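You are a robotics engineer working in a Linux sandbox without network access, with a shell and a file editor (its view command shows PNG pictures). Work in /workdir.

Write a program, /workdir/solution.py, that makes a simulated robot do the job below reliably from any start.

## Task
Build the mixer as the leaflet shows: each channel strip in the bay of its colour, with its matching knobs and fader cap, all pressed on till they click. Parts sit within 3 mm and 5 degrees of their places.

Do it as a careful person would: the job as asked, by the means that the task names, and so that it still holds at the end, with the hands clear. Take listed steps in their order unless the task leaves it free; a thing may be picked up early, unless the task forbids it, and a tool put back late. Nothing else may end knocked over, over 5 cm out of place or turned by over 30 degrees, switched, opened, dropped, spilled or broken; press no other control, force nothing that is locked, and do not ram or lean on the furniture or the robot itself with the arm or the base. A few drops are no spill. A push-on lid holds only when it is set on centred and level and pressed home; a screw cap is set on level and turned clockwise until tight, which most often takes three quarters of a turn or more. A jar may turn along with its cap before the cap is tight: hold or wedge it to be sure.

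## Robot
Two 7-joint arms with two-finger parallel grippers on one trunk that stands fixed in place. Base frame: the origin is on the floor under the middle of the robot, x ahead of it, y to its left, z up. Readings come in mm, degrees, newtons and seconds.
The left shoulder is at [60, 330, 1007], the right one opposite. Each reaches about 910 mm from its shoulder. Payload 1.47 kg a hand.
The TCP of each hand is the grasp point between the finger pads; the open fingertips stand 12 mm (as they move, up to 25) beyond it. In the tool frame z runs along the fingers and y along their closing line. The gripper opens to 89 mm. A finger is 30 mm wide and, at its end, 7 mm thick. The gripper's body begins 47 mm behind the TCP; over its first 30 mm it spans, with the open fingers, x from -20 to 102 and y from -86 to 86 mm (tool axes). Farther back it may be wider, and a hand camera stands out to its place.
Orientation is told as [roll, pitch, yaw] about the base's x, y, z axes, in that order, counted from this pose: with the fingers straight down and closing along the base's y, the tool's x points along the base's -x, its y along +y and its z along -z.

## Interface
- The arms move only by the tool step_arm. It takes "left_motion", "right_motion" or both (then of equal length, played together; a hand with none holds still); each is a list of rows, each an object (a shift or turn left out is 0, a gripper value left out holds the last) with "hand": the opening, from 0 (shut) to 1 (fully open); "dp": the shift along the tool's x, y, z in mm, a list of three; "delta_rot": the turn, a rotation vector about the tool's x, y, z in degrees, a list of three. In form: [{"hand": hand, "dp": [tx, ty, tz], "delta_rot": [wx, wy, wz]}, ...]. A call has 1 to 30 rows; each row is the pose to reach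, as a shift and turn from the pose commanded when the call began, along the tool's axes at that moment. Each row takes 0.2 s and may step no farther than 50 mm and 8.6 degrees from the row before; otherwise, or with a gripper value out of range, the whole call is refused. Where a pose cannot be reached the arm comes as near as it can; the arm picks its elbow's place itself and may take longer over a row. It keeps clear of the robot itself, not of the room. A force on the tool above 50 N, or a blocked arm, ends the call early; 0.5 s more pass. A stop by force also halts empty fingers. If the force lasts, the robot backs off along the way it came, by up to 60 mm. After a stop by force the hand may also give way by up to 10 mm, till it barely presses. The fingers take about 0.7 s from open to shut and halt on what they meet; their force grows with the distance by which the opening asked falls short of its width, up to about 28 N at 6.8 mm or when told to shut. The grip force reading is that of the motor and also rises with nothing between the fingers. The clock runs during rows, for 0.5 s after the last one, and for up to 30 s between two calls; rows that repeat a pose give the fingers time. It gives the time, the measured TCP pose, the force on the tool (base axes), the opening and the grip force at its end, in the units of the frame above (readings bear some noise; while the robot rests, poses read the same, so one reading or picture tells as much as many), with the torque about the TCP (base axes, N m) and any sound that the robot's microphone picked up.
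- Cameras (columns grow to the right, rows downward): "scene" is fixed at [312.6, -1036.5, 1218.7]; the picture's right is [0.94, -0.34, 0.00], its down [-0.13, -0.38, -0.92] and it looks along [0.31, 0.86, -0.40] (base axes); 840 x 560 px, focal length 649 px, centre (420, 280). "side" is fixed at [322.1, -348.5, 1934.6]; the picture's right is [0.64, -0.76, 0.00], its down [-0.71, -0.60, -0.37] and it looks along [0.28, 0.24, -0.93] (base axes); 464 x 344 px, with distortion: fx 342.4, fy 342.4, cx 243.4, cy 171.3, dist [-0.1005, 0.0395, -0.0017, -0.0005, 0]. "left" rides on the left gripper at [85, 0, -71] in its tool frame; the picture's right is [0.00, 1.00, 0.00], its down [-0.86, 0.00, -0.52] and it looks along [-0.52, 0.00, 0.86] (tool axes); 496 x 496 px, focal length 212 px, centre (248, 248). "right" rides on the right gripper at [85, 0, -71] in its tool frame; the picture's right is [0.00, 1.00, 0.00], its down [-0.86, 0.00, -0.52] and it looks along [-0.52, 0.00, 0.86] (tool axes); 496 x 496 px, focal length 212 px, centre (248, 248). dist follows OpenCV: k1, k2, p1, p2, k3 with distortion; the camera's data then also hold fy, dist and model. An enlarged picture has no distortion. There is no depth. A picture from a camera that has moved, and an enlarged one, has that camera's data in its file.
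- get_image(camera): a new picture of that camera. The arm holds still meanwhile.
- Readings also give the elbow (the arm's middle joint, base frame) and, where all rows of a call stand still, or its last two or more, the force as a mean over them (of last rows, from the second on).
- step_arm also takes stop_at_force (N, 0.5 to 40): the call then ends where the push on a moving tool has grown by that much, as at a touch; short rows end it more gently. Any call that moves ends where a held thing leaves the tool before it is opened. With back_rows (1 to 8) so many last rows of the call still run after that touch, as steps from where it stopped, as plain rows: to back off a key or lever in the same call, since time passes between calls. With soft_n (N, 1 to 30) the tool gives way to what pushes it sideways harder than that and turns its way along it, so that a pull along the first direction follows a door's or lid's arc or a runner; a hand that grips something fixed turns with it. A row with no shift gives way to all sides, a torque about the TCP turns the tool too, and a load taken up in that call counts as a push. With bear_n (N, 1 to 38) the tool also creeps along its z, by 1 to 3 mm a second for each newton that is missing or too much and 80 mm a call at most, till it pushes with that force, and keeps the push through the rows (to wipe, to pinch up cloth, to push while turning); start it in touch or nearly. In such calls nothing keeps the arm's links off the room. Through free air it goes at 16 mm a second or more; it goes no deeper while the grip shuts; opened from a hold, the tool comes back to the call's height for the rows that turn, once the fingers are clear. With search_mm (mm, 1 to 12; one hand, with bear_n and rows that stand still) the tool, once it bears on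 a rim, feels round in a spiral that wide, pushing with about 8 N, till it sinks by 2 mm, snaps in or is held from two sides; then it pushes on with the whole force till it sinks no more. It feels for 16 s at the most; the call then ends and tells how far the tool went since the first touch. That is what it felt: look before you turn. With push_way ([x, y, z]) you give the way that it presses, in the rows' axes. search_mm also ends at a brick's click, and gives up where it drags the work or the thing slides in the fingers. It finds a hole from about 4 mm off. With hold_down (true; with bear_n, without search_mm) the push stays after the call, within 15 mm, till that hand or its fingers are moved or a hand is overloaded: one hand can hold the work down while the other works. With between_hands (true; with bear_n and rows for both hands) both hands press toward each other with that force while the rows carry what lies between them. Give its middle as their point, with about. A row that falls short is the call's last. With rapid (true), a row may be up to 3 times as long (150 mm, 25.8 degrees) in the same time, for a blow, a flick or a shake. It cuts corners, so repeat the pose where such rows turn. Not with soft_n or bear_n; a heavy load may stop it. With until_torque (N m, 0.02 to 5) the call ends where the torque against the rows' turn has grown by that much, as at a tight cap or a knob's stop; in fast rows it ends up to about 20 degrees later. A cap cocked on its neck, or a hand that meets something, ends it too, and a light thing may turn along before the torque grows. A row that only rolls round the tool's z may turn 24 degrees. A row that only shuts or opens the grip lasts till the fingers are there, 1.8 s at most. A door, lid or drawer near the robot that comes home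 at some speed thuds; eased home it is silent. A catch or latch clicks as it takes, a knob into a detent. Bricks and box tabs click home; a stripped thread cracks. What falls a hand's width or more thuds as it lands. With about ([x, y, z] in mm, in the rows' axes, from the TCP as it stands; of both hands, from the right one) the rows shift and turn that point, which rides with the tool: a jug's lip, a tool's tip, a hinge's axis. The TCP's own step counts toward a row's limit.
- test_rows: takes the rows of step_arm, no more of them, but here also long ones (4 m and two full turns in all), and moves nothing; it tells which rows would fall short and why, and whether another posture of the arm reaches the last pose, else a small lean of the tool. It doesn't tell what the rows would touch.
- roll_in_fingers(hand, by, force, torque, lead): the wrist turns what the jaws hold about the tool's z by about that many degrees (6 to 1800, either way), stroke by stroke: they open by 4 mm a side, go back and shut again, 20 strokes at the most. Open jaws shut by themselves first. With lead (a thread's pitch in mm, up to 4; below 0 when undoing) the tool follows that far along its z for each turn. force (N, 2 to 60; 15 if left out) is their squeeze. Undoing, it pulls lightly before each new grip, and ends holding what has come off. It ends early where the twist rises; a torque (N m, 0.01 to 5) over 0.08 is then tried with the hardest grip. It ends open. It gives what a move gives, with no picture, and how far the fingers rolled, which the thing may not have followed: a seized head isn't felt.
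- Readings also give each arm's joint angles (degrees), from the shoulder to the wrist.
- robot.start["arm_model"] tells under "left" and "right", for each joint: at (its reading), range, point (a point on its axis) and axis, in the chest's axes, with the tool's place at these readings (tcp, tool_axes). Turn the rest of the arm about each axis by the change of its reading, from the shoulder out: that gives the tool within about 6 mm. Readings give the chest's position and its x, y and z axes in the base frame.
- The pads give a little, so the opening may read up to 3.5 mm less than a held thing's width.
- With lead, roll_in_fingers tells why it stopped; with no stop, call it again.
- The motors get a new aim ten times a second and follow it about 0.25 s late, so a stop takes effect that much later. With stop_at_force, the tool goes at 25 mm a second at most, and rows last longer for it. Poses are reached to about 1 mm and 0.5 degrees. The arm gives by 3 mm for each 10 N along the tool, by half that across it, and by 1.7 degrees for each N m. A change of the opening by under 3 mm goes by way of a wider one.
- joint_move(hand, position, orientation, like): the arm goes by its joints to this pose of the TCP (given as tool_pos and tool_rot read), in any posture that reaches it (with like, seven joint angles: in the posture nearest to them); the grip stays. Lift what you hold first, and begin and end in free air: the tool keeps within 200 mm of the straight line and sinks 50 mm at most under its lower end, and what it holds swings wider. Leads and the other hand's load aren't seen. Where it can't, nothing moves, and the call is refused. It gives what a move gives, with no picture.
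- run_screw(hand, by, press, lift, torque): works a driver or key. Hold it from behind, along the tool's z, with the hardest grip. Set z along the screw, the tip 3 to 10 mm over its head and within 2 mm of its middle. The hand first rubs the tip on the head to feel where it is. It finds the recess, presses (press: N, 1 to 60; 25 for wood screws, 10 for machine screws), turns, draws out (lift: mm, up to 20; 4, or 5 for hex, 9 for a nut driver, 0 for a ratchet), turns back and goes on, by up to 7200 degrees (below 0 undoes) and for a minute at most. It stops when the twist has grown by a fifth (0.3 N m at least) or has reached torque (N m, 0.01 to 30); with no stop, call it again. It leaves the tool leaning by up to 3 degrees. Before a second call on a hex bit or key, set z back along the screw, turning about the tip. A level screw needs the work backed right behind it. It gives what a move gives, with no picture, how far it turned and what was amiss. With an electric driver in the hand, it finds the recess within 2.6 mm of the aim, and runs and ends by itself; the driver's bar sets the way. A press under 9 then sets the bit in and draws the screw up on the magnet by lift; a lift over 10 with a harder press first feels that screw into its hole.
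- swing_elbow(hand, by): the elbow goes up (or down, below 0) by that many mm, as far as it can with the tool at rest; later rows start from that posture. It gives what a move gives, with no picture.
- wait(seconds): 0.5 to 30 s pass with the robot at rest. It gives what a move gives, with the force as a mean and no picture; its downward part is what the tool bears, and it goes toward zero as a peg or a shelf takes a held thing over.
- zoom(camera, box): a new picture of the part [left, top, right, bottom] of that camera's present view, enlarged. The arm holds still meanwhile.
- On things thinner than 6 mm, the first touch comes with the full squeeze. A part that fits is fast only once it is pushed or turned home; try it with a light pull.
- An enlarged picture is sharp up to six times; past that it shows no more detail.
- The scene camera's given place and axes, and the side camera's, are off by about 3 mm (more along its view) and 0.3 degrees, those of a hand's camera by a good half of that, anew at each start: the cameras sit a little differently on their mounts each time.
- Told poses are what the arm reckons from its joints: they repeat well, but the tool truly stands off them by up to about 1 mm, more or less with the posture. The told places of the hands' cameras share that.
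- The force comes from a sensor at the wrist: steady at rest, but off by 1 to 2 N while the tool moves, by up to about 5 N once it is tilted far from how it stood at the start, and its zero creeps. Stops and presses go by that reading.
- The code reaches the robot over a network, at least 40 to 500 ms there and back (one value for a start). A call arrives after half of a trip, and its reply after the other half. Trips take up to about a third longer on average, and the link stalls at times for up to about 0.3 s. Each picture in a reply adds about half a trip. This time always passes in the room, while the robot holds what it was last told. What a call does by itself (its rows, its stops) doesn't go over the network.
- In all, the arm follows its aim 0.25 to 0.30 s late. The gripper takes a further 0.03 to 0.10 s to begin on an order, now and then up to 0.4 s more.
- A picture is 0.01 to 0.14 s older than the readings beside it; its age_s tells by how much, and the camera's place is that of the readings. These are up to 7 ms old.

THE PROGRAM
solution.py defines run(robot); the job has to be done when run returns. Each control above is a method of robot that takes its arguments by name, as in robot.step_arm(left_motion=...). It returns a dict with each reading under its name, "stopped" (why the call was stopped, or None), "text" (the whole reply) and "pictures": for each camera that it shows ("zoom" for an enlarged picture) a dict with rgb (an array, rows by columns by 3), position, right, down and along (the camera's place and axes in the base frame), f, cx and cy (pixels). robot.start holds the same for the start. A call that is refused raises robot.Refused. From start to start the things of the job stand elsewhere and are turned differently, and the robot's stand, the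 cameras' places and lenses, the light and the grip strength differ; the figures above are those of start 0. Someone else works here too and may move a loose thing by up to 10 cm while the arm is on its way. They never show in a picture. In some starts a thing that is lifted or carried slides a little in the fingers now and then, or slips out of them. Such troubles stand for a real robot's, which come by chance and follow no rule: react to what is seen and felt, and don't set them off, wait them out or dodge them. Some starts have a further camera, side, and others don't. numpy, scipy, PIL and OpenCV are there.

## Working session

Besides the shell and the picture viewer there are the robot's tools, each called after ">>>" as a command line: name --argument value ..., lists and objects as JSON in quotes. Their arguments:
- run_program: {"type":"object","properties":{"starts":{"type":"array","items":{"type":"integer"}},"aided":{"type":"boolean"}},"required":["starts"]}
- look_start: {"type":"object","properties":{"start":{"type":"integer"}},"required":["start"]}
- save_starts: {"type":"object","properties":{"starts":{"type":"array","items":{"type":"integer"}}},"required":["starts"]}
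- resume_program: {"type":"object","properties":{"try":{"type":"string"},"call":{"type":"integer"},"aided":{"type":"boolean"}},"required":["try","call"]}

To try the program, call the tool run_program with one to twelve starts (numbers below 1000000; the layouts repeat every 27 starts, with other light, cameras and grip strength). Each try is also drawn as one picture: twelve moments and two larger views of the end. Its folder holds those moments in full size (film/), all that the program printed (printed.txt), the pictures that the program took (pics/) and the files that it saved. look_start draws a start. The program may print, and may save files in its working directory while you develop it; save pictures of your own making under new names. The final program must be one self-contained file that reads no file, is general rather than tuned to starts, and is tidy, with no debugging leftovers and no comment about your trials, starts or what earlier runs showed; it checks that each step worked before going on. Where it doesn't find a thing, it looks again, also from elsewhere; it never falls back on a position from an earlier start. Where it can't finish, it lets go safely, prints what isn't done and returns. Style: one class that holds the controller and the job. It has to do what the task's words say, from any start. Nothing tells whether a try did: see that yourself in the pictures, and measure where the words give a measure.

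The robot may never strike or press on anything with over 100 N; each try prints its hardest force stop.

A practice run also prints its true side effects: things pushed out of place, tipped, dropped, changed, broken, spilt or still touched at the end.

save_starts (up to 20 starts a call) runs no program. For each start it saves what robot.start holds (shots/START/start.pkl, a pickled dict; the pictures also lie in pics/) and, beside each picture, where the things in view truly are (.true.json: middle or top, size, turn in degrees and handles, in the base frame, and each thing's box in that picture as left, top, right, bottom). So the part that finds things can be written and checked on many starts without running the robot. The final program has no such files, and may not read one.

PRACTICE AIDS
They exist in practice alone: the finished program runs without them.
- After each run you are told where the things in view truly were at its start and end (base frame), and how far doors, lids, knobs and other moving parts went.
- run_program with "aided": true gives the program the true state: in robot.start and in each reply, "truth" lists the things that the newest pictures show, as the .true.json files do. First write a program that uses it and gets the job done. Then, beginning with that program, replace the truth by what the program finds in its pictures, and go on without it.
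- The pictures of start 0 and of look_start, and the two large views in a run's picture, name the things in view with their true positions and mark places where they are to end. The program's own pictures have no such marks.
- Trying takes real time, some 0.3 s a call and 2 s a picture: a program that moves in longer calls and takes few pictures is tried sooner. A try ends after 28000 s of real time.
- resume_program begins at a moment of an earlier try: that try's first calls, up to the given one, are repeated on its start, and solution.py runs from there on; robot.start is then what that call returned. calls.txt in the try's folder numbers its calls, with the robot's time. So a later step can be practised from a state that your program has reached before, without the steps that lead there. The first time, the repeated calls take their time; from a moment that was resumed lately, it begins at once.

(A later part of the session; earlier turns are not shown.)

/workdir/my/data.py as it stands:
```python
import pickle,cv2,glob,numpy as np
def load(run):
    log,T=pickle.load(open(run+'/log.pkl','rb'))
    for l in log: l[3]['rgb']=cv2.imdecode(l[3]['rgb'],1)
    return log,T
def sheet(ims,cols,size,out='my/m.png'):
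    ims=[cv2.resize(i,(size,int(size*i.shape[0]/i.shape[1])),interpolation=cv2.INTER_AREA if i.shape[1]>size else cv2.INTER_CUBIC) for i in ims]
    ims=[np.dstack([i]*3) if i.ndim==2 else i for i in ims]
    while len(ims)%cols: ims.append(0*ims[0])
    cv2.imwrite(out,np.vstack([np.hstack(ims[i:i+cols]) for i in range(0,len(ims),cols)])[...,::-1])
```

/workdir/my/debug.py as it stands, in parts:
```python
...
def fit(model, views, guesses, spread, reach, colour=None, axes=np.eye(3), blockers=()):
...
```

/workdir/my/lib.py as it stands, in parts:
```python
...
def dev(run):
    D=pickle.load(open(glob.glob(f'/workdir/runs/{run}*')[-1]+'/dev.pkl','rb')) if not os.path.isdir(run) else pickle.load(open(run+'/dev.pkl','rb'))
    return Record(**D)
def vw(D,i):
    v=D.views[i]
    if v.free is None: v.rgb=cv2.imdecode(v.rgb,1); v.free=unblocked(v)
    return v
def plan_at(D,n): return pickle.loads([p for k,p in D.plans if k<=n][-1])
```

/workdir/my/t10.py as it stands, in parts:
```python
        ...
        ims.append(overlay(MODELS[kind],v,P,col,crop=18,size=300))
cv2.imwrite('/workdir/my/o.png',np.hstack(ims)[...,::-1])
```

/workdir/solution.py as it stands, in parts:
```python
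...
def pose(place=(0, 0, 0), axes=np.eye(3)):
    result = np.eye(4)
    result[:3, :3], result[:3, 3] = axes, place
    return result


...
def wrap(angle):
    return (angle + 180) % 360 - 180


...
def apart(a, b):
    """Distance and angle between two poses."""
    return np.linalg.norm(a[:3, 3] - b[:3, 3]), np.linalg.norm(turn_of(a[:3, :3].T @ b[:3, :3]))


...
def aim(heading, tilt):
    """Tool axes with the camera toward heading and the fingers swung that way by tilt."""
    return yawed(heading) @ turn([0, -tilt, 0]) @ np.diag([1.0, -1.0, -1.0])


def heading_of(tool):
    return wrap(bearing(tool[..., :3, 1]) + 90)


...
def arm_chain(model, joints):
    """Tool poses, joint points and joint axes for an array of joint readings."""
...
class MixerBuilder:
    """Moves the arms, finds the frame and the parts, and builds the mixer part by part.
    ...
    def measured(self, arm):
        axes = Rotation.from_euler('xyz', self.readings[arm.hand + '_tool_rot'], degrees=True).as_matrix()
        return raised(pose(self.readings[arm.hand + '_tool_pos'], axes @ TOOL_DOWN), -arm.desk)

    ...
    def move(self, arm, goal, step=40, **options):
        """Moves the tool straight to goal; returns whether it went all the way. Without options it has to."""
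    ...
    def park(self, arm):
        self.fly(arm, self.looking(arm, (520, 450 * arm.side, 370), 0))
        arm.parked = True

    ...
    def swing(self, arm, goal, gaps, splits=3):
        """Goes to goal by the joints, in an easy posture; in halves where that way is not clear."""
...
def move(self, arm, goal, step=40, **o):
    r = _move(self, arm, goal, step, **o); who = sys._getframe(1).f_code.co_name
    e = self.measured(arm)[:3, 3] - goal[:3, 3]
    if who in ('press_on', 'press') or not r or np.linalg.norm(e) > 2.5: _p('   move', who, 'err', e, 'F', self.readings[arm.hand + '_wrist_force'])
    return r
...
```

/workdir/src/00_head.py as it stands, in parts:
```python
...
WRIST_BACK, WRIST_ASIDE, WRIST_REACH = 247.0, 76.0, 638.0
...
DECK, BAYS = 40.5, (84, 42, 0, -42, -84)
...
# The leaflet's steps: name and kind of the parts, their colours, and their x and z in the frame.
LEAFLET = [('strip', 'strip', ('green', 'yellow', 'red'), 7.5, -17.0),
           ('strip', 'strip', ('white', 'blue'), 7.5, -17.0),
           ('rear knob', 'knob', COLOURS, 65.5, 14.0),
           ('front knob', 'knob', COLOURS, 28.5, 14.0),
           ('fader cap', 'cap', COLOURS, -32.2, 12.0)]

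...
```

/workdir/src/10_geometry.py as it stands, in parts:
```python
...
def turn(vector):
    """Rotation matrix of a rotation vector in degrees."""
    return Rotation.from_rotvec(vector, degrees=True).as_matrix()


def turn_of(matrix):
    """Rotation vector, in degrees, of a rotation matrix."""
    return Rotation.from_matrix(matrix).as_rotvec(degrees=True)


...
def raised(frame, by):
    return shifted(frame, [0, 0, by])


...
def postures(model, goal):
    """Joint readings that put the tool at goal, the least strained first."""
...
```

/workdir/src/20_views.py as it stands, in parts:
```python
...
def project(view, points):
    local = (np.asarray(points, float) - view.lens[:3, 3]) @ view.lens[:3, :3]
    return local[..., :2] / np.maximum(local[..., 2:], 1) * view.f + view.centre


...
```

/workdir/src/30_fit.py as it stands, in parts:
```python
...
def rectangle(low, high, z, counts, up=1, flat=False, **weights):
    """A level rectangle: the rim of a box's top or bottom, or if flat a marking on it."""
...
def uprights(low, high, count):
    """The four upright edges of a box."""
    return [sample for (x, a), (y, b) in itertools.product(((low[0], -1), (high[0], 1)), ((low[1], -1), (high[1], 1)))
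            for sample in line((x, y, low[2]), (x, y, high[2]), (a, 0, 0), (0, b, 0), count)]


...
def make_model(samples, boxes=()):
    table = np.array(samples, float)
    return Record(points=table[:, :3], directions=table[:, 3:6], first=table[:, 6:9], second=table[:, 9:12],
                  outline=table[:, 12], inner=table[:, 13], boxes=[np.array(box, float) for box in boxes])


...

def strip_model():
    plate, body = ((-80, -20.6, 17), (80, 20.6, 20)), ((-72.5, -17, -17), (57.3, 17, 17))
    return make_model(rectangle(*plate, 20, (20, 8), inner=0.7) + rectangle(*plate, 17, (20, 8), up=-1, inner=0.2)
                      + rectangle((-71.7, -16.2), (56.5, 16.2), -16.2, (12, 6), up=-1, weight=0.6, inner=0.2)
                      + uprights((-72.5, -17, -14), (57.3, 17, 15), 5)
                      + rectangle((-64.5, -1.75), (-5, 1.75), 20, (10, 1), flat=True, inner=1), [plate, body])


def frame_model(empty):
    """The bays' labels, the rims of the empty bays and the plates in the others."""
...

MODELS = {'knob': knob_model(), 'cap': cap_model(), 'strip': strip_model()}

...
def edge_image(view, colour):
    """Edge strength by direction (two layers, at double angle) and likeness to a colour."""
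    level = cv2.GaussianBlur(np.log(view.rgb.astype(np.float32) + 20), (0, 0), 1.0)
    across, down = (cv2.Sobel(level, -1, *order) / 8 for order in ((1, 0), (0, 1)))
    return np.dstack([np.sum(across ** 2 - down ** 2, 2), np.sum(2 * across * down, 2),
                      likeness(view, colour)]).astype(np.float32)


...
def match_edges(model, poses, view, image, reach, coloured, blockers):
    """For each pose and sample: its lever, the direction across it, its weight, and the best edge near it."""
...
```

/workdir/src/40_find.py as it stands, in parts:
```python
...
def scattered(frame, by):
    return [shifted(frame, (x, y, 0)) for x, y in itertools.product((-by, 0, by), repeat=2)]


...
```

```bash
cd /workdir && for s in 270 271 275 277 289 293; do echo == $s; grep -E "fit sight" runs/018_start$s/printed.txt | sed 's/.*fit sight //; s/ d .* at / /; s/  */ /g' | tr '\n' ';' | cut -c1-900; echo; done; cat > my/t11.py <<'EOF'
from lib import *
import sys
ims=[]
for a in sys.argv[1:]:
    run,n=a.split(':'); D=dev(run); n=int(n)
    F=[f for f in D.fits if f[0]==n]
    v=vw(D,F[0][2][0]); im=None
    for k,who,ids,col,P,q,g,kind,bl in F:
        print(k,who,round(q,2),P[:3,3],turn_of(P[:3,:3]))
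    im=(255*(v.rgb/255.)**.75).astype(np.uint8); im=cv2.resize(im,(620,620),interpolation=cv2.INTER_CUBIC); s=620/v.rgb.shape[1]
    for k,who,ids,col,P,q,g,kind,bl in ([F[0],F[-1]] if len(F)>1 else F):
        m=MODELS[kind] if isinstance(kind,str) else frame_model(kind)
        lv,ac,w,off,st=[x[0] for x in match_edges(m,P[None],v,edge_image(v,col),0.8,col,bl)]
        for p,ww,ss,d in zip(project(v,lv+P[:3,3]),w,st,off):
            if ww>0: cv2.circle(im,tuple(int(a) for a in ((p+.5)*s-.5)*16),24,(0,255,255) if ss/(1+(d/.4)**2)>.4 else (255,0,255),-1,cv2.LINE_AA,4)
    ims.append(im)
cv2.imwrite('/workdir/my/o.png',np.hstack(ims)[...,::-1])
EOF
cd my; python t11.py 018_start277:330 018_start277:373
```

```text
== 270
q0.77 s40 [731.9 -49. 40.4];q0.66 s29 [731.2 -48.9 41.3];q0.67 s31 [731.8 -48.8 41.1];q0.68 s30 [730.9 -49.3 42.2];q0.60 s22 [731.5 -48.9 42.2];q0.80 s27 [730.9 -50.9 41.2];q0.75 s30 [730.8 -50.6 41.3];q0.75 s27 [730.8 -50.6 40.8];q0.84 s28 [730.8 -50.5 40.8];q0.88 s16 [731.3 -50.4 40.8];q0.72 s25 [730.7 -50.6 41.3];q0.80 s41 [730.8 -50.8 41.5];q0.77 s33 [731. -50.8 41.5];q0.79 s28 [730.9 -50.6 41.2];q0.82 s13 [730.6 -50.9 42. ];q0.83 s21 [731.2 -51.1 41.9];q0.83 s25 [731.5 -50.9 42.1];q0.81 s19 [731.3 -50.6 41.5];q0.79 s13 [731.2 -51.1 42.2];q0.88 s11 [730.9 -50.4 41.7];

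== 271
q0.91 s57 [781.2 -98.5 41.2];q0.81 s48 [781.3 -98.8 41.3];q0.62 s24 [782.3 -99.1 41.3];q0.74 s37 [781.4 -97.3 40.6];q0.74 s40 [781.2 -98.1 41.8];q0.83 s27 [781. -98.7 41.5];q0.82 s35 [781.1 -98.7 41.7];q0.81 s32 [781.2 -98.5 41.4];q0.77 s21 [781.4 -98.3 41.6];q0.89 s19 [781.3 -98. 40.9];q0.69 s22 [781.4 -98.8 41.6];q0.68 s26 [781. -98.6 42. ];q0.71 s28 [781. -98.7 42. ];q0.68 s19 [781.2 -98.4 42.1];q0.85 s17 [781.4 -98.5 42.1];q0.84 s21 [782. -98.9 42. ];q0.80 s23 [781.8 -98.1 41.9];q0.82 s20 [782.2 -98.1 42.3];q0.82 s15 [781.5 -98.2 41.1];q0.84 s17 [781.7 -98.2 41.1];q0.80 s15 [781.9 -98.4 42.7];q0.82 s14 [781.6 -98.4 41.9];q0.84 s13 [782.9 -98.4 42.4];q0.86 s14 [783. -98.5 42.5];q0.80 s12 [782.8 -98.5 42.4];q0.90 s12 [781.9 -98.3 41.5];

== 275
q0.85 s48 [732.9 -49.4 40.2];q0.80 s46 [732.6 -49.7 40.1];q0.74 s37 [732.4 -50.2 40.4];q0.72 s35 [732.9 -49.3 40.9];q0.64 s26 [732.8 -49.6 41.9];q0.83 s28 [733.8 -48.8 41. ];q0.75 s32 [733.6 -48.9 40.6];q0.76 s29 [733.4 -48.8 40.6];q0.84 s29 [733.7 -48.4 40.8];q0.92 s19 [733.9 -48.2 40.3];q0.70 s23 [733.5 -48.6 40.7];q0.68 s25 [733. -48.7 41.6];q0.70 s30 [733. -48.7 41.5];q0.83 s28 [733.7 -48.6 41.1];q0.81 s12 [733.5 -48.7 41.4];q0.72 s16 [734.4 -49.2 41.6];q0.77 s20 [733.9 -49.4 42.4];q0.78 s19 [734.1 -48.7 42.4];q0.81 s14 [734.4 -48.8 42.3];q0.81 s11 [731. -49. 42.];

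== 277
q0.87 s49 [782.4 -50.1 41.3];q0.81 s44 [782.6 -50.3 41.4];q0.77 s41 [782.8 -50.3 41.4];q0.80 s48 [783.6 -48.4 41.3];q0.72 s34 [780.9 -51.5 44.2];q0.73 s36 [780.7 -51.8 44.7];q0.67 s31 [783. -49. 43.1];q0.66 s30 [782.2 -50.4 44.7];q0.80 s16 [782.6 -50.3 42.2];q0.73 s26 [783.8 -48.7 41.4];q0.77 s27 [783.7 -48.9 41.8];q0.81 s14 [784. -49.2 41.5];q0.74 s11 [784.2 -50.7 40.8];q0.62 s20 [784.9 -48.5 41.8];q0.69 s24 [785.2 -49. 41.5];q0.76 s11 [784.9 -49.7 41.9];q0.25 s-5 [787.9 -44.7 41.9];

== 289
q0.86 s51 [781.7 -47.3 41. ];q0.74 s39 [782. -51.5 42.3];q0.68 s31 [781.8 -51.2 42.5];q0.68 s29 [782.2 -52.3 43.5];q0.66 s29 [780.2 -52.3 45.6];q0.70 s32 [779.6 -48.8 45.1];q0.70 s11 [782.1 -51.7 43.3];q0.71 s25 [781.5 -47.3 41.4];q0.74 s31 [781.4 -47.7 41.2];q0.80 s13 [782. -47.6 40.8];q0.71 s24 [782.3 -43.9 41.4];q0.73 s14 [783.2 -48.8 41.1];q0.63 s21 [782.1 -43.9 41.5];q0.65 s22 [782.4 -43.8 41.6];q0.17 s-10 [782.1 -47.9 41.8];

== 293
q0.75 s35 [782.1 -49.9 40.7];q0.80 s46 [782.6 -51. 40.6];q0.69 s32 [782.3 -49.8 41.1];q0.82 s49 [782.6 -51.3 41.2];q0.57 s19 [782. -49.9 41.9];q0.57 s19 [782. -49.9 42.1];q0.56 s18 [781.3 -49.7 42. ];q0.66 s10 [782.4 -50.2 41.2];q0.77 s31 [782.4 -51.2 40.8];q0.76 s27 [782.5 -51. 40.9];q0.89 s17 [782.6 -50.8 39.9];q0.75 s28 [782.5 -51.2 40.5];q0.72 s29 [782.6 -50.9 40.8];q0.72 s30 [782.5 -50.8 41.2];q0.84 s20 [782.6 -50.7 40.4];q0.79 s22 [782.9 -51.1 40.7];q0.81 s25 [782.6 -51.1 41.5];q0.78 s17 [782.1 -51.2 41.6];q0.85 s12 [782.4 -50.8 41. ];

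330 measure_held 0.84 [791.39 -90.29  81.36] [ 0.16  0.13 -0.03]
330 measure_held 0.86 [791.45 -90.3   80.33] [ 0.25 -0.98  0.02]
330 sight 0.72 [780.86 -51.55  44.15] [-0.09  0.22 -0.05]
373 measure_held 0.8 [789.79 -92.33  84.01] [ 0.02 -0.16 -0.21]
373 measure_held 0.81 [789.68 -92.5   83.81] [-0.47 -0.66 -0.2 ]
373 sight 0.67 [783.02 -49.05  43.06] [-0.03  0.31 -0.06]
```

View /workdir/my/o.png

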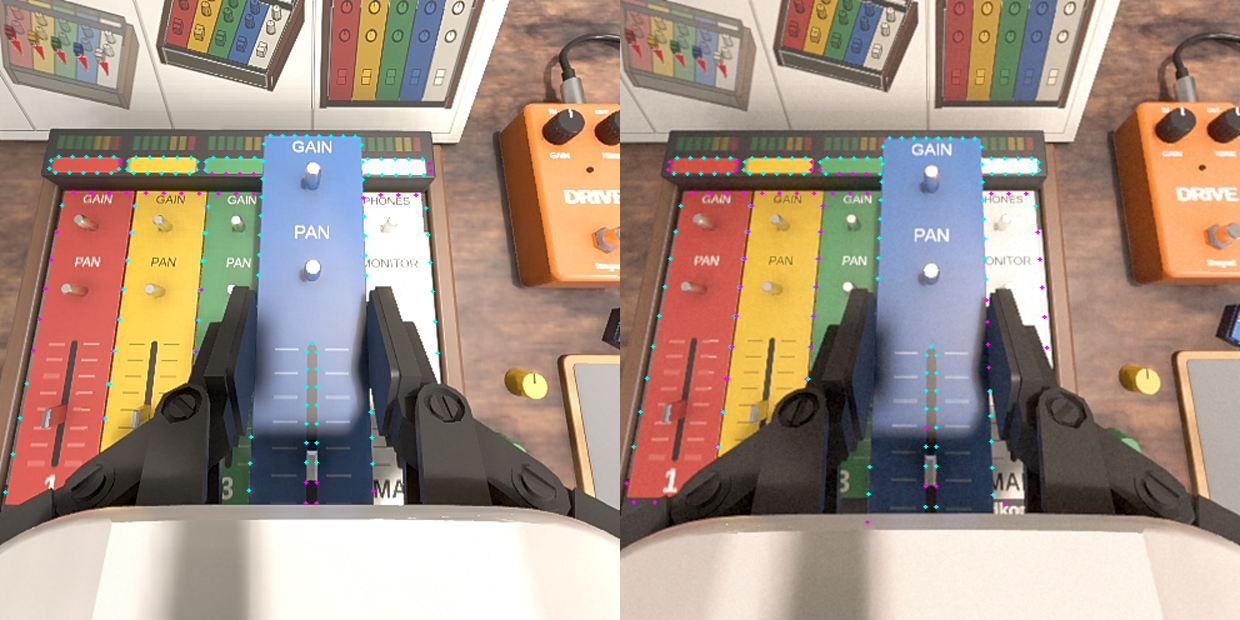

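```bash
cd /workdir/my; python t11.py 018_start275:706 018_start271:778
```

```text
706 measure_held 0.5 [ 702.42 -173.91   83.28] [  0.17  -0.65 179.82]
706 measure_held 0.61 [ 702.75 -174.5    84.99] [  2.85  -0.65 179.68]
706 sight 0.81 [730.97 -48.96  41.97] [ 0.19 -0.   -0.  ]
778 measure_held 0.5 [ 750.6  -224.57   82.01] [-0.2   0.22 -0.18]
778 measure_held 0.59 [ 750.6  -223.1    88.74] [-10.68   0.48  -0.39]
778 sight 0.8 [782.82 -98.47  42.4 ] [-0.14  0.32 -0.26]
```

View /workdir/my/o.png

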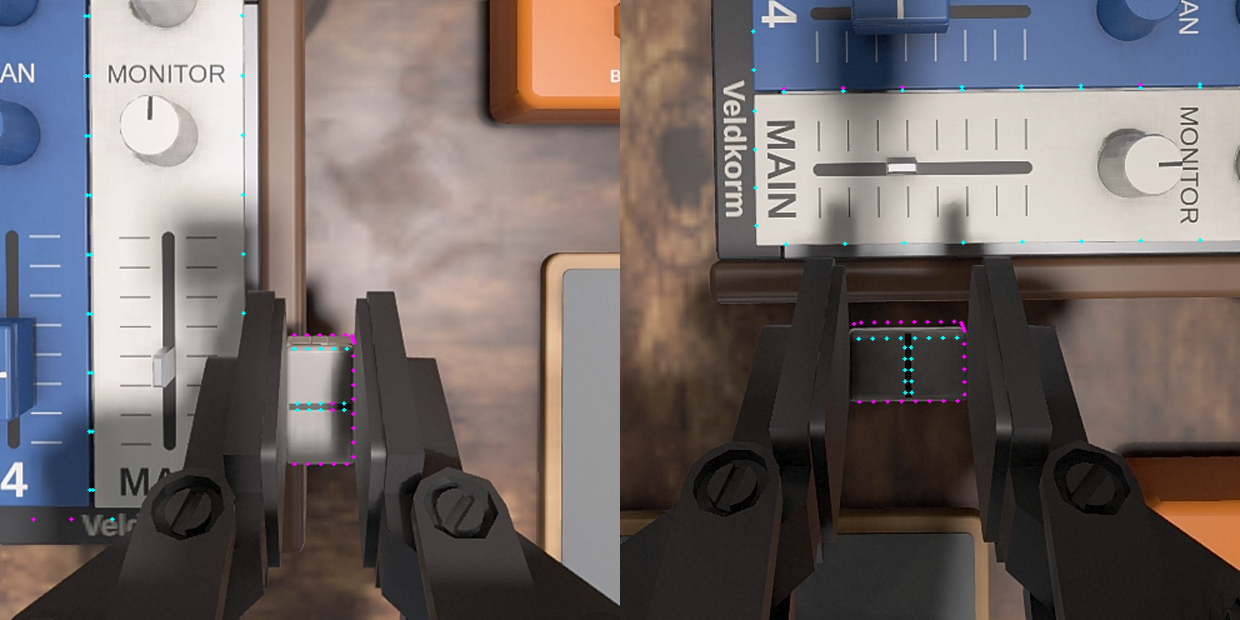

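```bash
cd /workdir/my; cat > t12.py <<'EOF'
from lib import *
P0=dict(lx0=92,lx1=101.5,lw=18.7,lz=19,bx=65.75,bw=17.75,px0=-72.5,px1=87.5,pw=20.6,pz=3,sx0=-57,sx1=2.5,sw=1.75,t0=0.9,dt=8,th=0.45)
def model(p,empty):
    p=Record(**p); S=[]
    for side,e in zip(BAYS,empty):
        S+=rectangle((p.lx0,side-p.lw),(p.lx1,side+p.lw),p.lz,(2,5),flat=True,inner=1)
        if e: S+=rectangle((-p.bx,side-p.bw),(p.bx,side+p.bw),0,(10,4),flat=True,inner=1)
        else:
            S+=rectangle((p.px0,side-p.pw),(p.px1,side+p.pw),p.pz,(10,4),flat=True,inner=1)
            S+=rectangle((p.sx0,side-p.sw),(p.sx1,side+p.sw),p.pz,(6,1),flat=True,inner=1)
            for k in range(8):
                for y in(-9,9): S+=rectangle((p.t0-k*p.dt-p.th,side+y-3),(p.t0-k*p.dt+p.th,side+y+3),p.pz,(0,1),flat=True,inner=1)
    return make_model(S)
items=[]
for run in ('018_start270','018_start271','018_start275','018_start293','018_start277'):
    D=dev(run)
    for n,who,ids,col,P,q,g,kind,bl in D.fits:
        if who=='sight' and q>.5 and not(run[-3:]=='277' and n>340):
            v=vw(D,ids[0]); items.append(Record(run=run[-3:],n=n,v=v,P=P.copy(),empty=kind,bl=bl,im=edge_image(v,None)))
pickle.dump([(i.run,i.n,i.v,i.P,i.empty,i.bl) for i in items],open('sights.pkl','wb'))
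keys=list(P0); p=dict(P0)
for it in items:
    g=it.P.copy(); g[2,3]=41.3; it.P=fit(model(p,it.empty),[it.v],scattered(g,2.5),[4,4,.3,.1,.1,1],3,blockers=it.bl).pose
for rnd,reach in enumerate((1.5,1.5,1.2,1.0,1.0,1.0)):
    H=np.eye(len(keys))*1e-3; b=np.zeros(len(keys)); st=[]; cache={}
    for it in items:
        key=tuple(it.empty)
        if key not in cache:
            m=model(p,it.empty); cache[key]=m,np.stack([(model({**p,k:p[k]+.01},it.empty).points-m.points)/.01 for k in keys],-1)
        m,dP=cache[key]
        lv,ac,w,off,s=[x[0] for x in match_edges(m,it.P[None],it.v,it.im,reach,None,it.bl)]
        t=w*s/(1+(2*off/reach)**2)**2/.25
        A=np.hstack([ac,np.cross(lv,ac)]); B=np.einsum('ni,ij,njk->nk',ac,it.P[:3,:3],dP)
        pr=np.diag([1e-3,1e-3,1e-2,*(np.radians([.1,.1,5])**-2.)]); dr=np.append([0,0,0],np.radians(turn_of(it.P[:3,:3])))*[0,0,0,1,1,0]
        Haa=np.linalg.inv(A.T*t@A+pr); Hab=A.T*t@B; ba=A.T*t@off-pr@dr
        H+=B.T*t@B-Hab.T@Haa@Hab; b+=B.T*t@off-Hab.T@Haa@ba; st.append((Haa,Hab,ba)); it.q=(w*s/(1+(off/.4)**2)).sum()/w.sum()
    d=np.linalg.solve(H,b)
    for it,(Haa,Hab,ba) in zip(items,st):
        c=Haa@(ba-Hab@d); it.P[:3,3]+=c[:3]; it.P[:3,:3]=turn(np.degrees(c[3:]))@it.P[:3,:3]
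    p={k:p[k]+x for k,x in zip(keys,d)}
    print(' '.join('%s=%.2f'%kv for kv in p.items()),'q %.3f'%np.mean([i.q for i in items]))
print(np.sqrt(np.diag(np.linalg.inv(H))).round(2))
for r in ('270','271','275','293','277'): print(r,' '.join('%s%.1f,%.1f,%.1f'%(i.v.hand[0],*(i.P[:3,3]-[round((i.P[0,3]-32)/50)*50+32,round(i.P[1,3]/50)*50,41])) for i in items if i.run==r))
EOF
time python t12.py
```

```text
lx0=91.86 lx1=101.40 lw=18.70 lz=18.96 bx=65.69 bw=17.66 px0=-72.31 px1=87.78 pw=20.54 pz=3.56 sx0=-56.55 sx1=2.72 sw=1.68 t0=1.08 dt=8.01 th=0.46 q 0.725
lx0=91.82 lx1=101.37 lw=18.70 lz=18.89 bx=65.66 bw=17.63 px0=-72.21 px1=87.83 pw=20.48 pz=3.84 sx0=-56.42 sx1=2.80 sw=1.67 t0=1.16 dt=8.01 th=0.47 q 0.768
lx0=91.86 lx1=101.35 lw=18.69 lz=18.87 bx=65.65 bw=17.62 px0=-72.16 px1=87.83 pw=20.45 pz=3.96 sx0=-56.37 sx1=2.83 sw=1.67 t0=1.20 dt=8.00 th=0.47 q 0.779
lx0=91.90 lx1=101.34 lw=18.69 lz=18.86 bx=65.66 bw=17.63 px0=-72.13 px1=87.83 pw=20.44 pz=4.01 sx0=-56.35 sx1=2.85 sw=1.67 t0=1.22 dt=8.00 th=0.47 q 0.785
lx0=91.92 lx1=101.34 lw=18.69 lz=18.84 bx=65.67 bw=17.63 px0=-72.11 px1=87.84 pw=20.43 pz=4.02 sx0=-56.33 sx1=2.87 sw=1.67 t0=1.23 dt=8.00 th=0.48 q 0.788
lx0=91.94 lx1=101.35 lw=18.69 lz=18.82 bx=65.68 bw=17.63 px0=-72.09 px1=87.85 pw=20.42 pz=4.02 sx0=-56.31 sx1=2.88 sw=1.67 t0=1.25 dt=8.00 th=0.48 q 0.790
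[0.08 0.08 0.02 0.1  0.07 0.03 0.09 0.08 0.01 0.1  0.11 0.09 0.02 0.08 0.01 0.01]
270 l-0.0,1.0,-0.4 l-0.6,1.5,1.1 l-0.2,1.5,1.3 l-0.7,0.3,1.3 l0.1,0.7,1.0 r-1.2,-0.8,0.3 r-1.2,-0.8,0.2 r-1.2,-0.7,0.1 r-1.2,-0.7,0.2 r-1.1,-1.2,0.7 r-1.1,-0.7,0.3 r-1.0,-0.9,-0.1 r-0.9,-1.0,0.2 r-1.1,-0.8,-0.3 r-1.1,-1.0,0.1 r-0.9,-0.9,0.1 r-0.8,-0.9,0.1 r-0.7,-0.7,-0.1 r-1.0,-1.2,0.2 r-1.0,-0.8,0.4
271 r-0.8,1.4,0.4 r-0.6,1.3,0.6 l0.1,1.3,1.0 r-0.8,1.8,0.1 r-0.6,1.6,0.6 r-0.9,1.4,0.3 r-0.8,1.3,0.2 r-0.6,1.3,-0.1 r-0.6,1.4,0.2 r-0.8,1.5,0.1 r-0.4,1.2,0.3 r-0.7,1.3,0.1 r-0.6,1.3,0.0 r-0.4,1.5,0.2 r-0.5,1.3,0.5 r-0.3,1.2,0.3 r-0.6,1.8,0.4 r-0.2,1.4,0.5 r-0.4,1.2,0.5 r-0.4,1.4,0.2 r-0.5,1.6,0.6 r-0.6,1.5,0.2 r0.0,1.3,0.1 r0.1,1.2,0.1 r-0.1,1.2,0.1 r-0.2,1.3,0.4
275 l1.0,0.5,-0.6 l0.7,0.5,-0.5 l0.6,0.2,-0.2 l0.9,-0.2,0.6 l1.1,0.0,0.9 r1.8,1.2,-0.1 r1.6,1.2,-0.1 r1.4,1.1,-0.4 r1.7,1.3,-0.0 r1.5,1.3,-0.6 r1.7,1.4,-0.3 r1.5,1.3,-0.2 r1.3,1.2,-0.2 r1.7,1.2,-0.3 r1.5,1.0,-0.2 r2.1,0.9,-0.2 r1.2,0.8,-0.4 r1.4,1.0,-0.5 r1.9,1.1,-0.0 r2.2,0.8,-0.0
293 l0.1,0.1,-0.1 r0.7,-0.9,-0.2 l0.2,0.6,0.9 r0.6,-1.5,0.2 l0.2,-0.6,1.3 l0.2,-0.5,1.4 l-0.3,-0.4,1.2 l0.1,0.5,0.9 r0.5,-1.4,-0.1 r0.6,-1.0,-0.1 r0.6,-0.9,-1.3 r0.7,-1.1,-0.5 r0.8,-1.0,-0.3 r0.7,-0.9,-0.4 r0.6,-0.8,-0.6 r0.9,-1.1,-0.4 r0.7,-1.2,-0.1 r0.7,-1.2,-0.3 r0.8,-0.9,-0.4
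277 l0.4,-0.2,0.5 l0.6,-0.3,0.6 l0.7,-0.1,0.7 r1.6,1.1,0.3 l0.6,-0.2,0.2 l0.7,-0.4,0.2
real	0m13.181s
user	0m12.386s
sys	0m1.079s
```

```bash
cd /workdir; python - <<'EOF'
p='src/30_fit.py'; s=open(p).read()
i=s.index("def strip_model"); j=s.index("MODELS = ")
s=s[:i]+'''def fader_scale(x, y, z):
    """The slot and the ticks on a plate whose top has its middle at x, y, z."""
    samples = rectangle((x - 64.2, y - 1.7), (x - 5, y + 1.7), z, (8, 1), flat=True, inner=1)
    for tick, aside in itertools.product(x - 6.65 - 8 * np.arange(8), (y - 9, y + 9)):
        samples += rectangle((tick - 0.48, aside - 3), (tick + 0.48, aside + 3), z, (0, 1), flat=True, inner=0.6)
    return samples


def strip_model():
    plate, body = ((-80, -20.6, 17), (80, 20.6, 20)), ((-72.5, -17, -17), (57.3, 17, 17))
    return make_model(rectangle(*plate, 20, (20, 8), inner=0.7) + rectangle(*plate, 17, (20, 8), up=-1, inner=0.2)
                      + rectangle((-71.7, -16.2), (56.5, 16.2), -16.2, (12, 6), up=-1, weight=0.6, inner=0.2)
                      + uprights((-72.5, -17, -14), (57.3, 17, 15), 5) + fader_scale(0, 0, 20), [plate, body])


def frame_model(empty):
    """The bays' labels, the rims of the empty bays and the plates in the others."""
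    samples = []
    for side, is_empty in zip(BAYS, empty):
        samples += rectangle((91.95, side - 18.7), (101.35, side + 18.7), 18.8, (2, 5), flat=True, inner=1)
        if is_empty:
            samples += rectangle((-65.7, side - 17.65), (65.7, side + 17.65), 0, (10, 4), flat=True, inner=1)
        else:
            samples += rectangle((-72.1, side - 20.45), (87.9, side + 20.45), 4, (10, 4), flat=True, inner=1)
            samples += fader_scale(7.9, side, 4)
    return make_model(samples)


'''+s[j:]
open(p,'w').write(s)
p='src/00_head.py'; s=open(p).read()
s=s.replace("7.5, -17.0)","7.9, -16.0)").replace("65.5, 14.0","65.9, 14.0").replace("28.5, 14.0","28.9, 14.0").replace("-32.2, 12.0","-32.0, 14.0")
open(p,'w').write(s)
EOF
grep -hE "out of reach" runs/018_*/printed.txt | sed 's/.*(row [0-9]*: //; s/;.*//' | sort | uniq -c
cat > my/t13.py <<'EOF'
from lib import *
def stretch(arm,T):
    way=T[:3,3]-WRIST_BACK*T[:3,2]-arm.points[0]
    return np.hypot(way@T[:3,2],np.linalg.norm(np.cross(way,T[:3,2]))-WRIST_ASIDE)
for run,n in (('018_start277',259),('018_start277',312),('018_start271',None),('018_start293',None)):
    D=dev(run)
    for k,_ in D.plans:
        if n and k!=n: continue
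        frame,seats,loose,seat,plan=plan_at(D,k)
        if plan is None or not plan.into_seat or (not n and not(seat.kind=='strip' and plan.arm.hand=='left')): continue
        T=plan.goal@plan.grip.tool; arm=plan.arm
        print(run,k,seat.name,'cost %.1f'%plan.cost,T[:3,3],'tilt %.0f'%np.degrees(np.arcsin(T[2,0])),[(round(stretch(arm,raised(T,h))),[round(q[3]) for q in postures(arm,raised(T,h))[:1]]) for h in (0,58,90,130)])
EOF
cd my; python t13.py; sed -n 58,68p ../runs/018_start271/printed.txt | cut -c1-200;  sed -n 48,53p ../runs/018_start293/printed.txt | cut -c1-200; sed -n 66,106p ../runs/018_start293/printed.txt | grep -v "fit measure_held" | cut -c1-200
```

```text
      3 joint 6 at its end (1 is at the shoulder)
     23 the arm is stretched
018_start277 259 white strip cost 4.7 [ 774.55 -134.26   59.66] tilt 60 [(632, [45]), (626, [49]), (625, [50]), (626, [50])]
018_start277 312 blue strip cost 1.4 [778.78 -90.38  58.84] tilt 45 [(627, [51]), (625, [53]), (626, [52]), (630, [49])]
018_start271 273 red strip cost 2.0 [776.62 -14.73  61.64] tilt 45 [(584, [74]), (582, [74]), (583, [74]), (587, [72])]
018_start271 330 blue strip cost 3.2 [ 772.96 -139.29   55.74] tilt 60 [(634, [42]), (628, [48]), (627, [49]), (628, [49])]
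018_start293 162 green strip cost 0.6 [777.83 -50.54  57.91] tilt 45 [(604, [64]), (602, [65]), (603, [65]), (607, [63])]
018_start293 237 red strip cost 1.8 [779.56  33.04  61.4 ] tilt 38 [(578, [77]), (577, [77]), (580, [76]), (585, [74])]
018_start293 261 white strip cost 3.1 [ 773.91 -133.81   56.21] tilt 60 [(632, [45]), (626, [49]), (624, [51]), (625, [51])]
018_start293 312 blue strip cost 1.9 [777.75 -93.31  58.56] tilt 45 [(628, [51]), (626, [52]), (627, [51]), (631, [49])]
[321]    fit measure_held q0.82 s21 d [-0.7  1.5  0.3] [  0.5 -20.9   0.9] at [ 790.3 -181.9   81.8]
[321]    fit sight q0.74 s37 d [-0.9  1.8 -0.6] [0. 0. 0.] at [781.4 -97.3  40.6]
[329]    step_arm stopped in row 14 (right hand): TOUCH | heard: snap F [-0.4, -1.4, 0.4] w 18.4
[329]    move press err [0.  0.4 7.6] F [-0.4, -1.4, 0.4]
[330] PLAN blue strip t 471.5 left [694.5 273.5  24.6] h-2 t60 open 53 sw 0 -> SEAT h-0 t60 cost 3.2
[338]    fit pick_up q0.88 s29 d [ 0.6 -0.1 -0. ] [ 0.2 -0.4 -0. ] at [695.1 273.4  24.6]
[348]    step_arm  | left hand out of reach, approached as far as the arm can: row 1 (row 1: the arm is stretched; short by 24.0 mm and 0.0 degrees) F [-0.7, 0.2, -3.5] w 40.8
blue strip: the left arm did not get there
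[352]    step_arm stopped in row 8 (left hand): TOUCH |  F [0.1, -0.2, -0.4] w 40.8
[352]    move lower err [0.6 0.1 2.4] F [0.1, -0.2, -0.4]
[362] inspect blue [699.1 126.8  25. ] q 0.77 strip [699.2 127.4  25. ] [ 0.2  0.2 18. ]
[260]    move press err [1.3 0.6 8. ] F [0.0, 1.1, 0.9]
[261] PLAN white strip t 400.1 left [671.2 275.3  25.1] h2 t60 open 53 sw 0 -> SEAT h0 t60 cost 3.1
[265]    fit pick_up q0.84 s26 d [-0.3  0.1  0.1] [ 0.   0.  -0.1] at [670.9 275.4  25.2]
[274]    step_arm  | left hand out of reach, approached as far as the arm can: row 1 (row 1: the arm is stretched; short by 20.0 mm and 0.0 degrees) F [0.2, 1.2, -1.4] w 40.8
white strip: the left arm did not get there
[278]    step_arm stopped in row 7 (left hand): TOUCH |  F [0.7, 1.3, 0.5] w 40.8
[329]    fit sight q0.57 s19 d [-0.5  1.4  0.7] [-0.   0.   0.1] at [782.  -49.9  41.9]
[332]    step_arm stopped in row 6 (left hand): TOUCH |  F [0.2, 1.2, -1.2] w 40.8
[332]    move lower err [3.2 0.  8.3] F [0.2, 1.2, -1.2]
[337]    fit sight q0.57 s19 d [-0.1  0.1  0.2] [ 0.   0.  -0.1] at [782.  -49.9  42.1]
[340]    step_arm stopped in row 7 (left hand): TOUCH |  F [0.4, 1.4, 0.1] w 40.8
[340]    move lower err [3.4 0.4 5.1] F [0.4, 1.4, 0.1]
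[345]    fit sight q0.56 s18 d [-0.7  0.1 -0.1] [ 0. -0. -0.] at [781.3 -49.7  42. ]
[348]    step_arm stopped in row 6 (left hand): TOUCH |  F [0.3, 1.3, -1.1] w 40.8
[348]    move lower err [3.  0.1 6.9] F [0.3, 1.3, -1.1]
blue strip: the part does not go into its seat
[355]    step_arm  | left hand out of reach, approached as far as the arm can: row 1 (row 1: the arm is stretched; short by 11.0 mm and 8.0 degrees) F [0.9, 1.1, -1.2] w 40.8
While getting the left hand clear: the left arm did not get there
[356]    step_arm  | left hand out of reach, approached as far as the arm can: row 1 (row 1: the arm is stretched; short by 13.0 mm and 5.0 degrees) F [1.2, 0.9, -1.0] w 40.8
While getting the left hand clear: the left arm did not get there
[357]    step_arm  | left hand out of reach, approached as far as the arm can: row 1 (row 1: the arm is stretched; short by 7.0 mm and 7.0 degrees) F [0.8, 1.0, -1.0] w 40.8
[357]    move swing err [10.3 -8.5  4.2] F [0.8, 1.0, -1.0]
[358]    step_arm  | left hand out of reach, approached as far as the arm can: row 1 (row 1: the arm is stretched; short by 6.0 mm and 6.0 degrees) F [1.3, 1.2, -1.3] w 40.8
[358]    move swing err [10.3 -8.8  4.1] F [1.3, 1.2, -1.3]
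[359]    step_arm  | left hand out of reach, approached as far as the arm can: row 1 (row 1: the arm is stretched; short by 6.0 mm and 6.0 degrees) F [1.1, 0.8, -1.2] w 40.8
[359]    move swing err [ 9.8 -8.5  4. ] F [1.1, 0.8, -1.2]
[360]    step_arm  | left hand out of reach, approached as far as the arm can: row 1 (row 1: the arm is stretched; short by 6.0 mm and 6.0 degrees) F [1.2, 1.1, -0.8] w 40.8
While getting the left hand clear: the left arm did not get there
[361]    step_arm stopped in row 4 (left hand): TOUCH |  F [1.2, 1.2, -1.4] w 40.8
[361]    move lower err [ 0.4  0.6 61.6] F [1.2, 1.2, -1.4]
[375] inspect blue [674.  -20.5  61.6] q 0.18 None
[404] inspect blue [670.  -26.6  24. ] q 0.75 strip [669.3 -26.5  17. ] [ -0.2   0.2 -87.1]
[404] PLAN blue strip t 616.9 left [669.3 -26.5  17. ] h-87 t30 open 47 sw 0 -> [674.3 192.1   8. ] cost 30.2
[408]    step_arm  | left hand out of reach, approached as far as the arm can: row 2 (row 2: the arm is stretched; short by 11.0 mm and 4.0 degrees) F [0.3, 0.6, 0.4] w 47.6
[408]    move swing err [-4.1  8.3  5.7] F [0.3, 0.6, 0.4]
[409]    step_arm  | left hand out of reach, approached as far as the arm can: row 1 (row 1: the arm is stretched; short by 16.0 mm and 5.0 degrees) F [0.5, 0.8, 0.1] w 47.6
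blue strip: the left arm did not get there
[410]    step_arm  | left hand out of reach, approached as far as the arm can: row 2 (row 2: the arm is stretched; short by 7.0 mm and 0.0 degrees) F [0.6, 0.7, -0.5] w 47.6
[410]    move rise err [ -1.1   0.6 -14.4] F [0.6, 0.7, -0.5]
[423] inspect blue [669.3 -26.5  17. ] q 0.73 strip [669.3 -26.5  16.9] [ -0.4   0.1 -87.1]
[423] PLAN blue strip t 643.2 None
[423] PLAN blue strip t 643.2 None
```

```bash
cd /workdir; cat > my/x3.py <<'EOF'

def run(robot):
    np.set_printoptions(suppress=True, precision=0, linewidth=170)
    b=MixerBuilder(robot); arm=b.arms[0]; b.clutter[:]=100
    b.park(b.arms[1]); out=[]
    def stretch(T):
        way=T[:3,3]-WRIST_BACK*T[:3,2]-arm.points[0]
        return np.hypot(way@T[:3,2],np.linalg.norm(np.cross(way,T[:3,2]))-WRIST_ASIDE)
    rng=np.random.default_rng(0); n=0
    while n<45:
        a=rng.uniform(-35,0); r=rng.uniform(650,900); T=pose((60+r*np.cos(np.radians(a)),330+r*np.sin(np.radians(a)),rng.uniform(190,220)),aim(a+rng.uniform(-90,90),rng.choice([15,30,45,60])))
        Q=postures(arm,T)
        if not(590<stretch(T)<640 and len(Q)) or T[0,3]>800: continue
        n+=1
        try: b.swing(arm,T,lambda tools:tools[:,2,3]-130)
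        except b.troubles as e: print('trouble',e); continue
        q=np.array(b.readings['left_joint angles']); el=np.array(b.readings['left_elbow'])
        t=robot.test_rows(left_motion=[{'dp':[0,0,0]}]*2)['text']
        S,E,W=arm_chain(arm,q[None])[1][0][[0,3,4]]
        try: b.move(arm,T)
        except b.troubles: pass
        q2=np.array(b.readings['left_joint angles']); W2=arm_chain(arm,q2[None])[1][0][4]
        print('rel %4.0f t%2.0f st %3.0f SW %3.0f'%(wrap(heading_of(T)-a),np.degrees(np.arcsin(T[2,0])),stretch(T),np.linalg.norm(W-S)),q,'->',q2,'%3.0f err %.0f'%(np.linalg.norm(W2-S),apart(b.measured(arm),T)[0]),'' if 'every' in t else t[t.find('short by'):][:28],file=open('x.txt','a'))
EOF
cat src/*.py my/x3.py > solution.py
```

```text
(no output)
```

>>> run_program --starts '[0]' --aided true

```text
start 0: the program ran to its end; ended at 241 s after 149 calls; force stops 0; side effects: none; picture: runs/019_start0/film.png
truly, at the start (base frame, mm): channel strip middle [629.0, 207.0, 793.0], turned -91.0 degrees; mixer knob middle [503.0, -516.0, 768.0], turned 104.0 degrees; mixer knob middle [606.0, -62.0, 768.0], turned -47.0 degrees; fader cap middle [662.0, -409.0, 774.0], turned 37.0 degrees; channel strip middle [652.0, 479.0, 789.0], turned 47.0 degrees; mixer knob middle [684.0, -323.0, 776.0], turned -26.0 degrees; mixer knob middle [759.0, -465.0, 768.0], turned 16.0 degrees; fader cap middle [665.0, -629.0, 766.0], turned -114.0 degrees; channel strip middle [628.0, 144.0, 793.0], turned -91.0 degrees; mixer knob middle [586.0, -449.0, 776.0], turned -137.0 degrees; mixer knob middle [529.0, -95.0, 768.0], turned -107.0 degrees; fader cap middle [611.0, -399.0, 774.0], turned 25.0 degrees; channel strip middle [632.0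, 333.0, 793.0], turned -91.0 degrees; mixer knob middle [535.0, -445.0, 768.0], turned -86.0 degrees; mixer knob middle [580.0, -219.0, 768.0], turned 140.0 degrees; fader cap middle [658.0, -257.0, 774.0], turned -122.0 degrees
truly, at the end (base frame, mm): channel strip middle [629.0, 207.0, 793.0], turned -91.0 degrees; mixer knob middle [503.0, -516.0, 768.0], turned 104.0 degrees; mixer knob middle [606.0, -62.0, 768.0], turned -47.0 degrees; fader cap middle [662.0, -409.0, 774.0], turned 37.0 degrees; channel strip middle [652.0, 479.0, 789.0], turned 47.0 degrees; mixer knob middle [684.0, -323.0, 776.0], turned -26.0 degrees; mixer knob middle [759.0, -465.0, 768.0], turned 16.0 degrees; fader cap middle [665.0, -629.0, 766.0], turned -114.0 degrees; channel strip middle [628.0, 144.0, 793.0], turned -91.0 degrees; mixer knob middle [586.0, -449.0, 776.0], turned -137.0 degrees; mixer knob middle [529.0, -95.0, 768.0], turned -107.0 degrees; fader cap middle [611.0, -399.0, 774.0], turned 25.0 degrees; channel strip middle [632.0, 333.0, 793.0], turned -91.0 degrees; mixer knob middle [535.0, -445.0, 768.0], turned -86.0 degrees; mixer knob middle [580.0, -219.0, 768.0], turned 140.0 degrees; fader cap middle [658.0, -257.0, 774.0], turned -122.0 degrees
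trouble the left arm did not get there
trouble the left arm did not get there
trouble the left arm did not get there
trouble the left arm did not get there
```

```bash
cd /workdir; sort -k5,5n -t' ' runs/019_start0/x.txt | sed 's/\.//g; s/  */ /g' | sort -t' ' -k5,5n
```

```text
rel -4 t15 st 590 SW 590 [14 35 2 72 -0 58 -4] -> [14 35 2 72 -0 58 -4] 591 err 1 
rel -21 t45 st 591 SW 593 [ 21 46 11 71 23 24 -43] -> [ 21 46 12 71 23 24 -43] 593 err 1 
rel 63 t45 st 591 SW 596 [ 28 43 -13 70 -40 60 92] -> [ 28 43 -13 70 -40 60 92] 596 err 1 
rel -39 t30 st 593 SW 595 [ 17 40 8 70 20 49 -54] -> [ 17 40 8 70 20 49 -54] 595 err 0 
rel -62 t60 st 597 SW 605 [ -9 48 13 65 56 63 -101] -> [ -9 48 13 65 56 63 -101] 605 err 0 
rel 34 t30 st 597 SW 597 [ 24 40 -7 69 -18 48 48] -> [ 24 40 -7 69 -18 48 48] 598 err 1 
rel -48 t45 st 598 SW 602 [ 16 45 13 67 38 48 -78] -> [ 16 45 13 67 38 48 -78] 602 err 0 
rel -54 t45 st 601 SW 605 [ -7 45 12 65 39 55 -83] -> [ -7 45 12 66 39 55 -83] 605 err 0 
rel 38 t45 st 601 SW 604 [ 40 48 -12 66 -36 39 68] -> [ 40 48 -12 66 -36 39 68] 604 err 1 
rel -75 t15 st 602 SW 603 [ 22 38 8 66 10 73 -82] -> [ 22 38 8 66 10 73 -82] 603 err 0 
rel -77 t30 st 603 SW 605 [ 1 41 7 65 27 74 -93] -> [ 1 41 7 65 27 74 -93] 605 err 0 
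rel -23 t45 st 605 SW 606 [ 23 48 11 65 23 29 -44] -> [ 23 48 11 65 23 29 -44] 606 err 0 
rel -59 t15 st 606 SW 606 [ 7 39 6 65 10 70 -65] -> [ 7 39 6 65 10 70 -65] 607 err 0 
rel -11 t15 st 607 SW 607 [ 10 39 2 64 2 62 -12] -> [ 10 39 2 65 2 62 -12] 607 err 1 
rel 47 t15 st 611 SW 612 [20 41 -5 62 -9 68 52] -> [20 40 -5 62 -9 68 52] 612 err 0 
rel 52 t15 st 611 SW 612 [ 41 40 -5 62 -10 70 58] -> [ 41 40 -5 62 -10 70 58] 611 err 0 
rel 56 t45 st 616 SW 620 [ 41 51 -13 58 -37 57 82] -> [ 41 51 -13 58 -37 57 82] 619 err 1 
rel -90 t45 st 620 SW 622 [ -7 49 12 56 35 87 -108] -> [ -7 49 12 56 35 87 -108] 622 err 0 
rel 20 t30 st 620 SW 621 [ 29 48 -4 57 -11 48 28] -> [ 29 48 -4 57 -11 48 28] 621 err 0 
rel 50 t45 st 620 SW 623 [ 37 52 -11 55 -36 54 76] -> [ 37 52 -12 56 -37 53 77] 622 err 0 
rel 60 t60 st 620 SW 626 [ 49 56 -14 54 -53 62 96] -> [ 49 56 -14 54 -53 62 96] 626 err 0 
rel -62 t60 st 623 SW 627 [ -2 57 15 53 51 64 -96] -> [ -2 57 15 53 51 64 -96] 627 err 0 
rel -41 t15 st 625 SW 625 [ 7 45 4 54 8 70 -46] -> [ 7 45 4 54 8 70 -46] 625 err 0 
rel 55 t60 st 626 SW 630 [ 50 59 -16 51 -51 57 93] -> [ 50 59 -16 51 -51 57 92] 630 err 0 
rel 23 t30 st 627 SW 628 [ 29 51 -7 52 -10 50 31] -> [ 29 51 -7 52 -10 50 31] 628 err 0 
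rel 28 t15 st 628 SW 628 [25 47 -2 52 -6 68 31] -> [25 47 -2 52 -6 68 31] 628 err 1 
rel 31 t15 st 628 SW 627 [16 48 -6 53 -4 67 35] -> [16 48 -6 53 -4 67 35] 627 err 1 
rel 65 t15 st 628 SW 629 [10 46 -8 51 -8 78 70] -> [10 46 -8 51 -8 78 70] 629 err 0 
rel 51 t15 st 629 SW 630 [17 48 -7 50 -7 73 55] -> [17 48 -7 51 -7 73 55] 630 err 0 
rel 73 t45 st 629 SW 630 [ 24 53 -12 51 -37 75 94] -> [ 24 53 -12 51 -37 75 94] 630 err 0 
rel -31 t60 st 630 SW 634 [ 20 62 18 48 43 29 -72] -> [ 20 62 18 48 43 29 -72] 634 err 1 
rel -47 t15 st 630 SW 631 [ 1 49 7 50 6 71 -52] -> [ 1 49 7 50 6 71 -51] 631 err 0 
rel -41 t15 st 633 SW 634 [ 27 49 3 48 8 72 -46] -> [ 27 49 3 48 9 72 -46] 634 err 0 
rel -75 t30 st 633 SW 633 [ -9 50 8 48 24 79 -87] -> [ -9 50 8 48 24 79 -87] 633 err 0 
rel -39 t15 st 634 SW 633 [ -4 49 6 48 6 72 -42] -> [ -4 49 6 48 6 72 -42] 633 err 0 
rel -79 t60 st 634 SW 637 [ -15 59 12 45 49 86 -102] -> [ -15 59 12 45 49 86 -102] 637 err 0 
rel -55 t30 st 635 SW 636 [ 6 55 8 46 22 67 -68] -> [ 6 55 8 45 22 67 -68] 636 err 0 
rel -58 t45 st 637 SW 639 [ 18 57 9 43 37 66 -80] -> [ 18 57 10 43 37 66 -80] 639 err 1 
rel -90 t30 st 637 SW 637 [ 2 52 9 45 23 88 -100] -> [ 2 52 9 45 23 88 -100] 637 err 0 
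rel 31 t30 st 638 SW 639 [ 35 56 -5 43 -15 57 41] -> [ 35 56 -5 43 -15 57 41] 639 err 0 
rel 79 t60 st 639 SW 642 [ 48 63 -12 40 -49 87 102] -> [ 48 63 -12 40 -49 87 101] 642 err 1 
```

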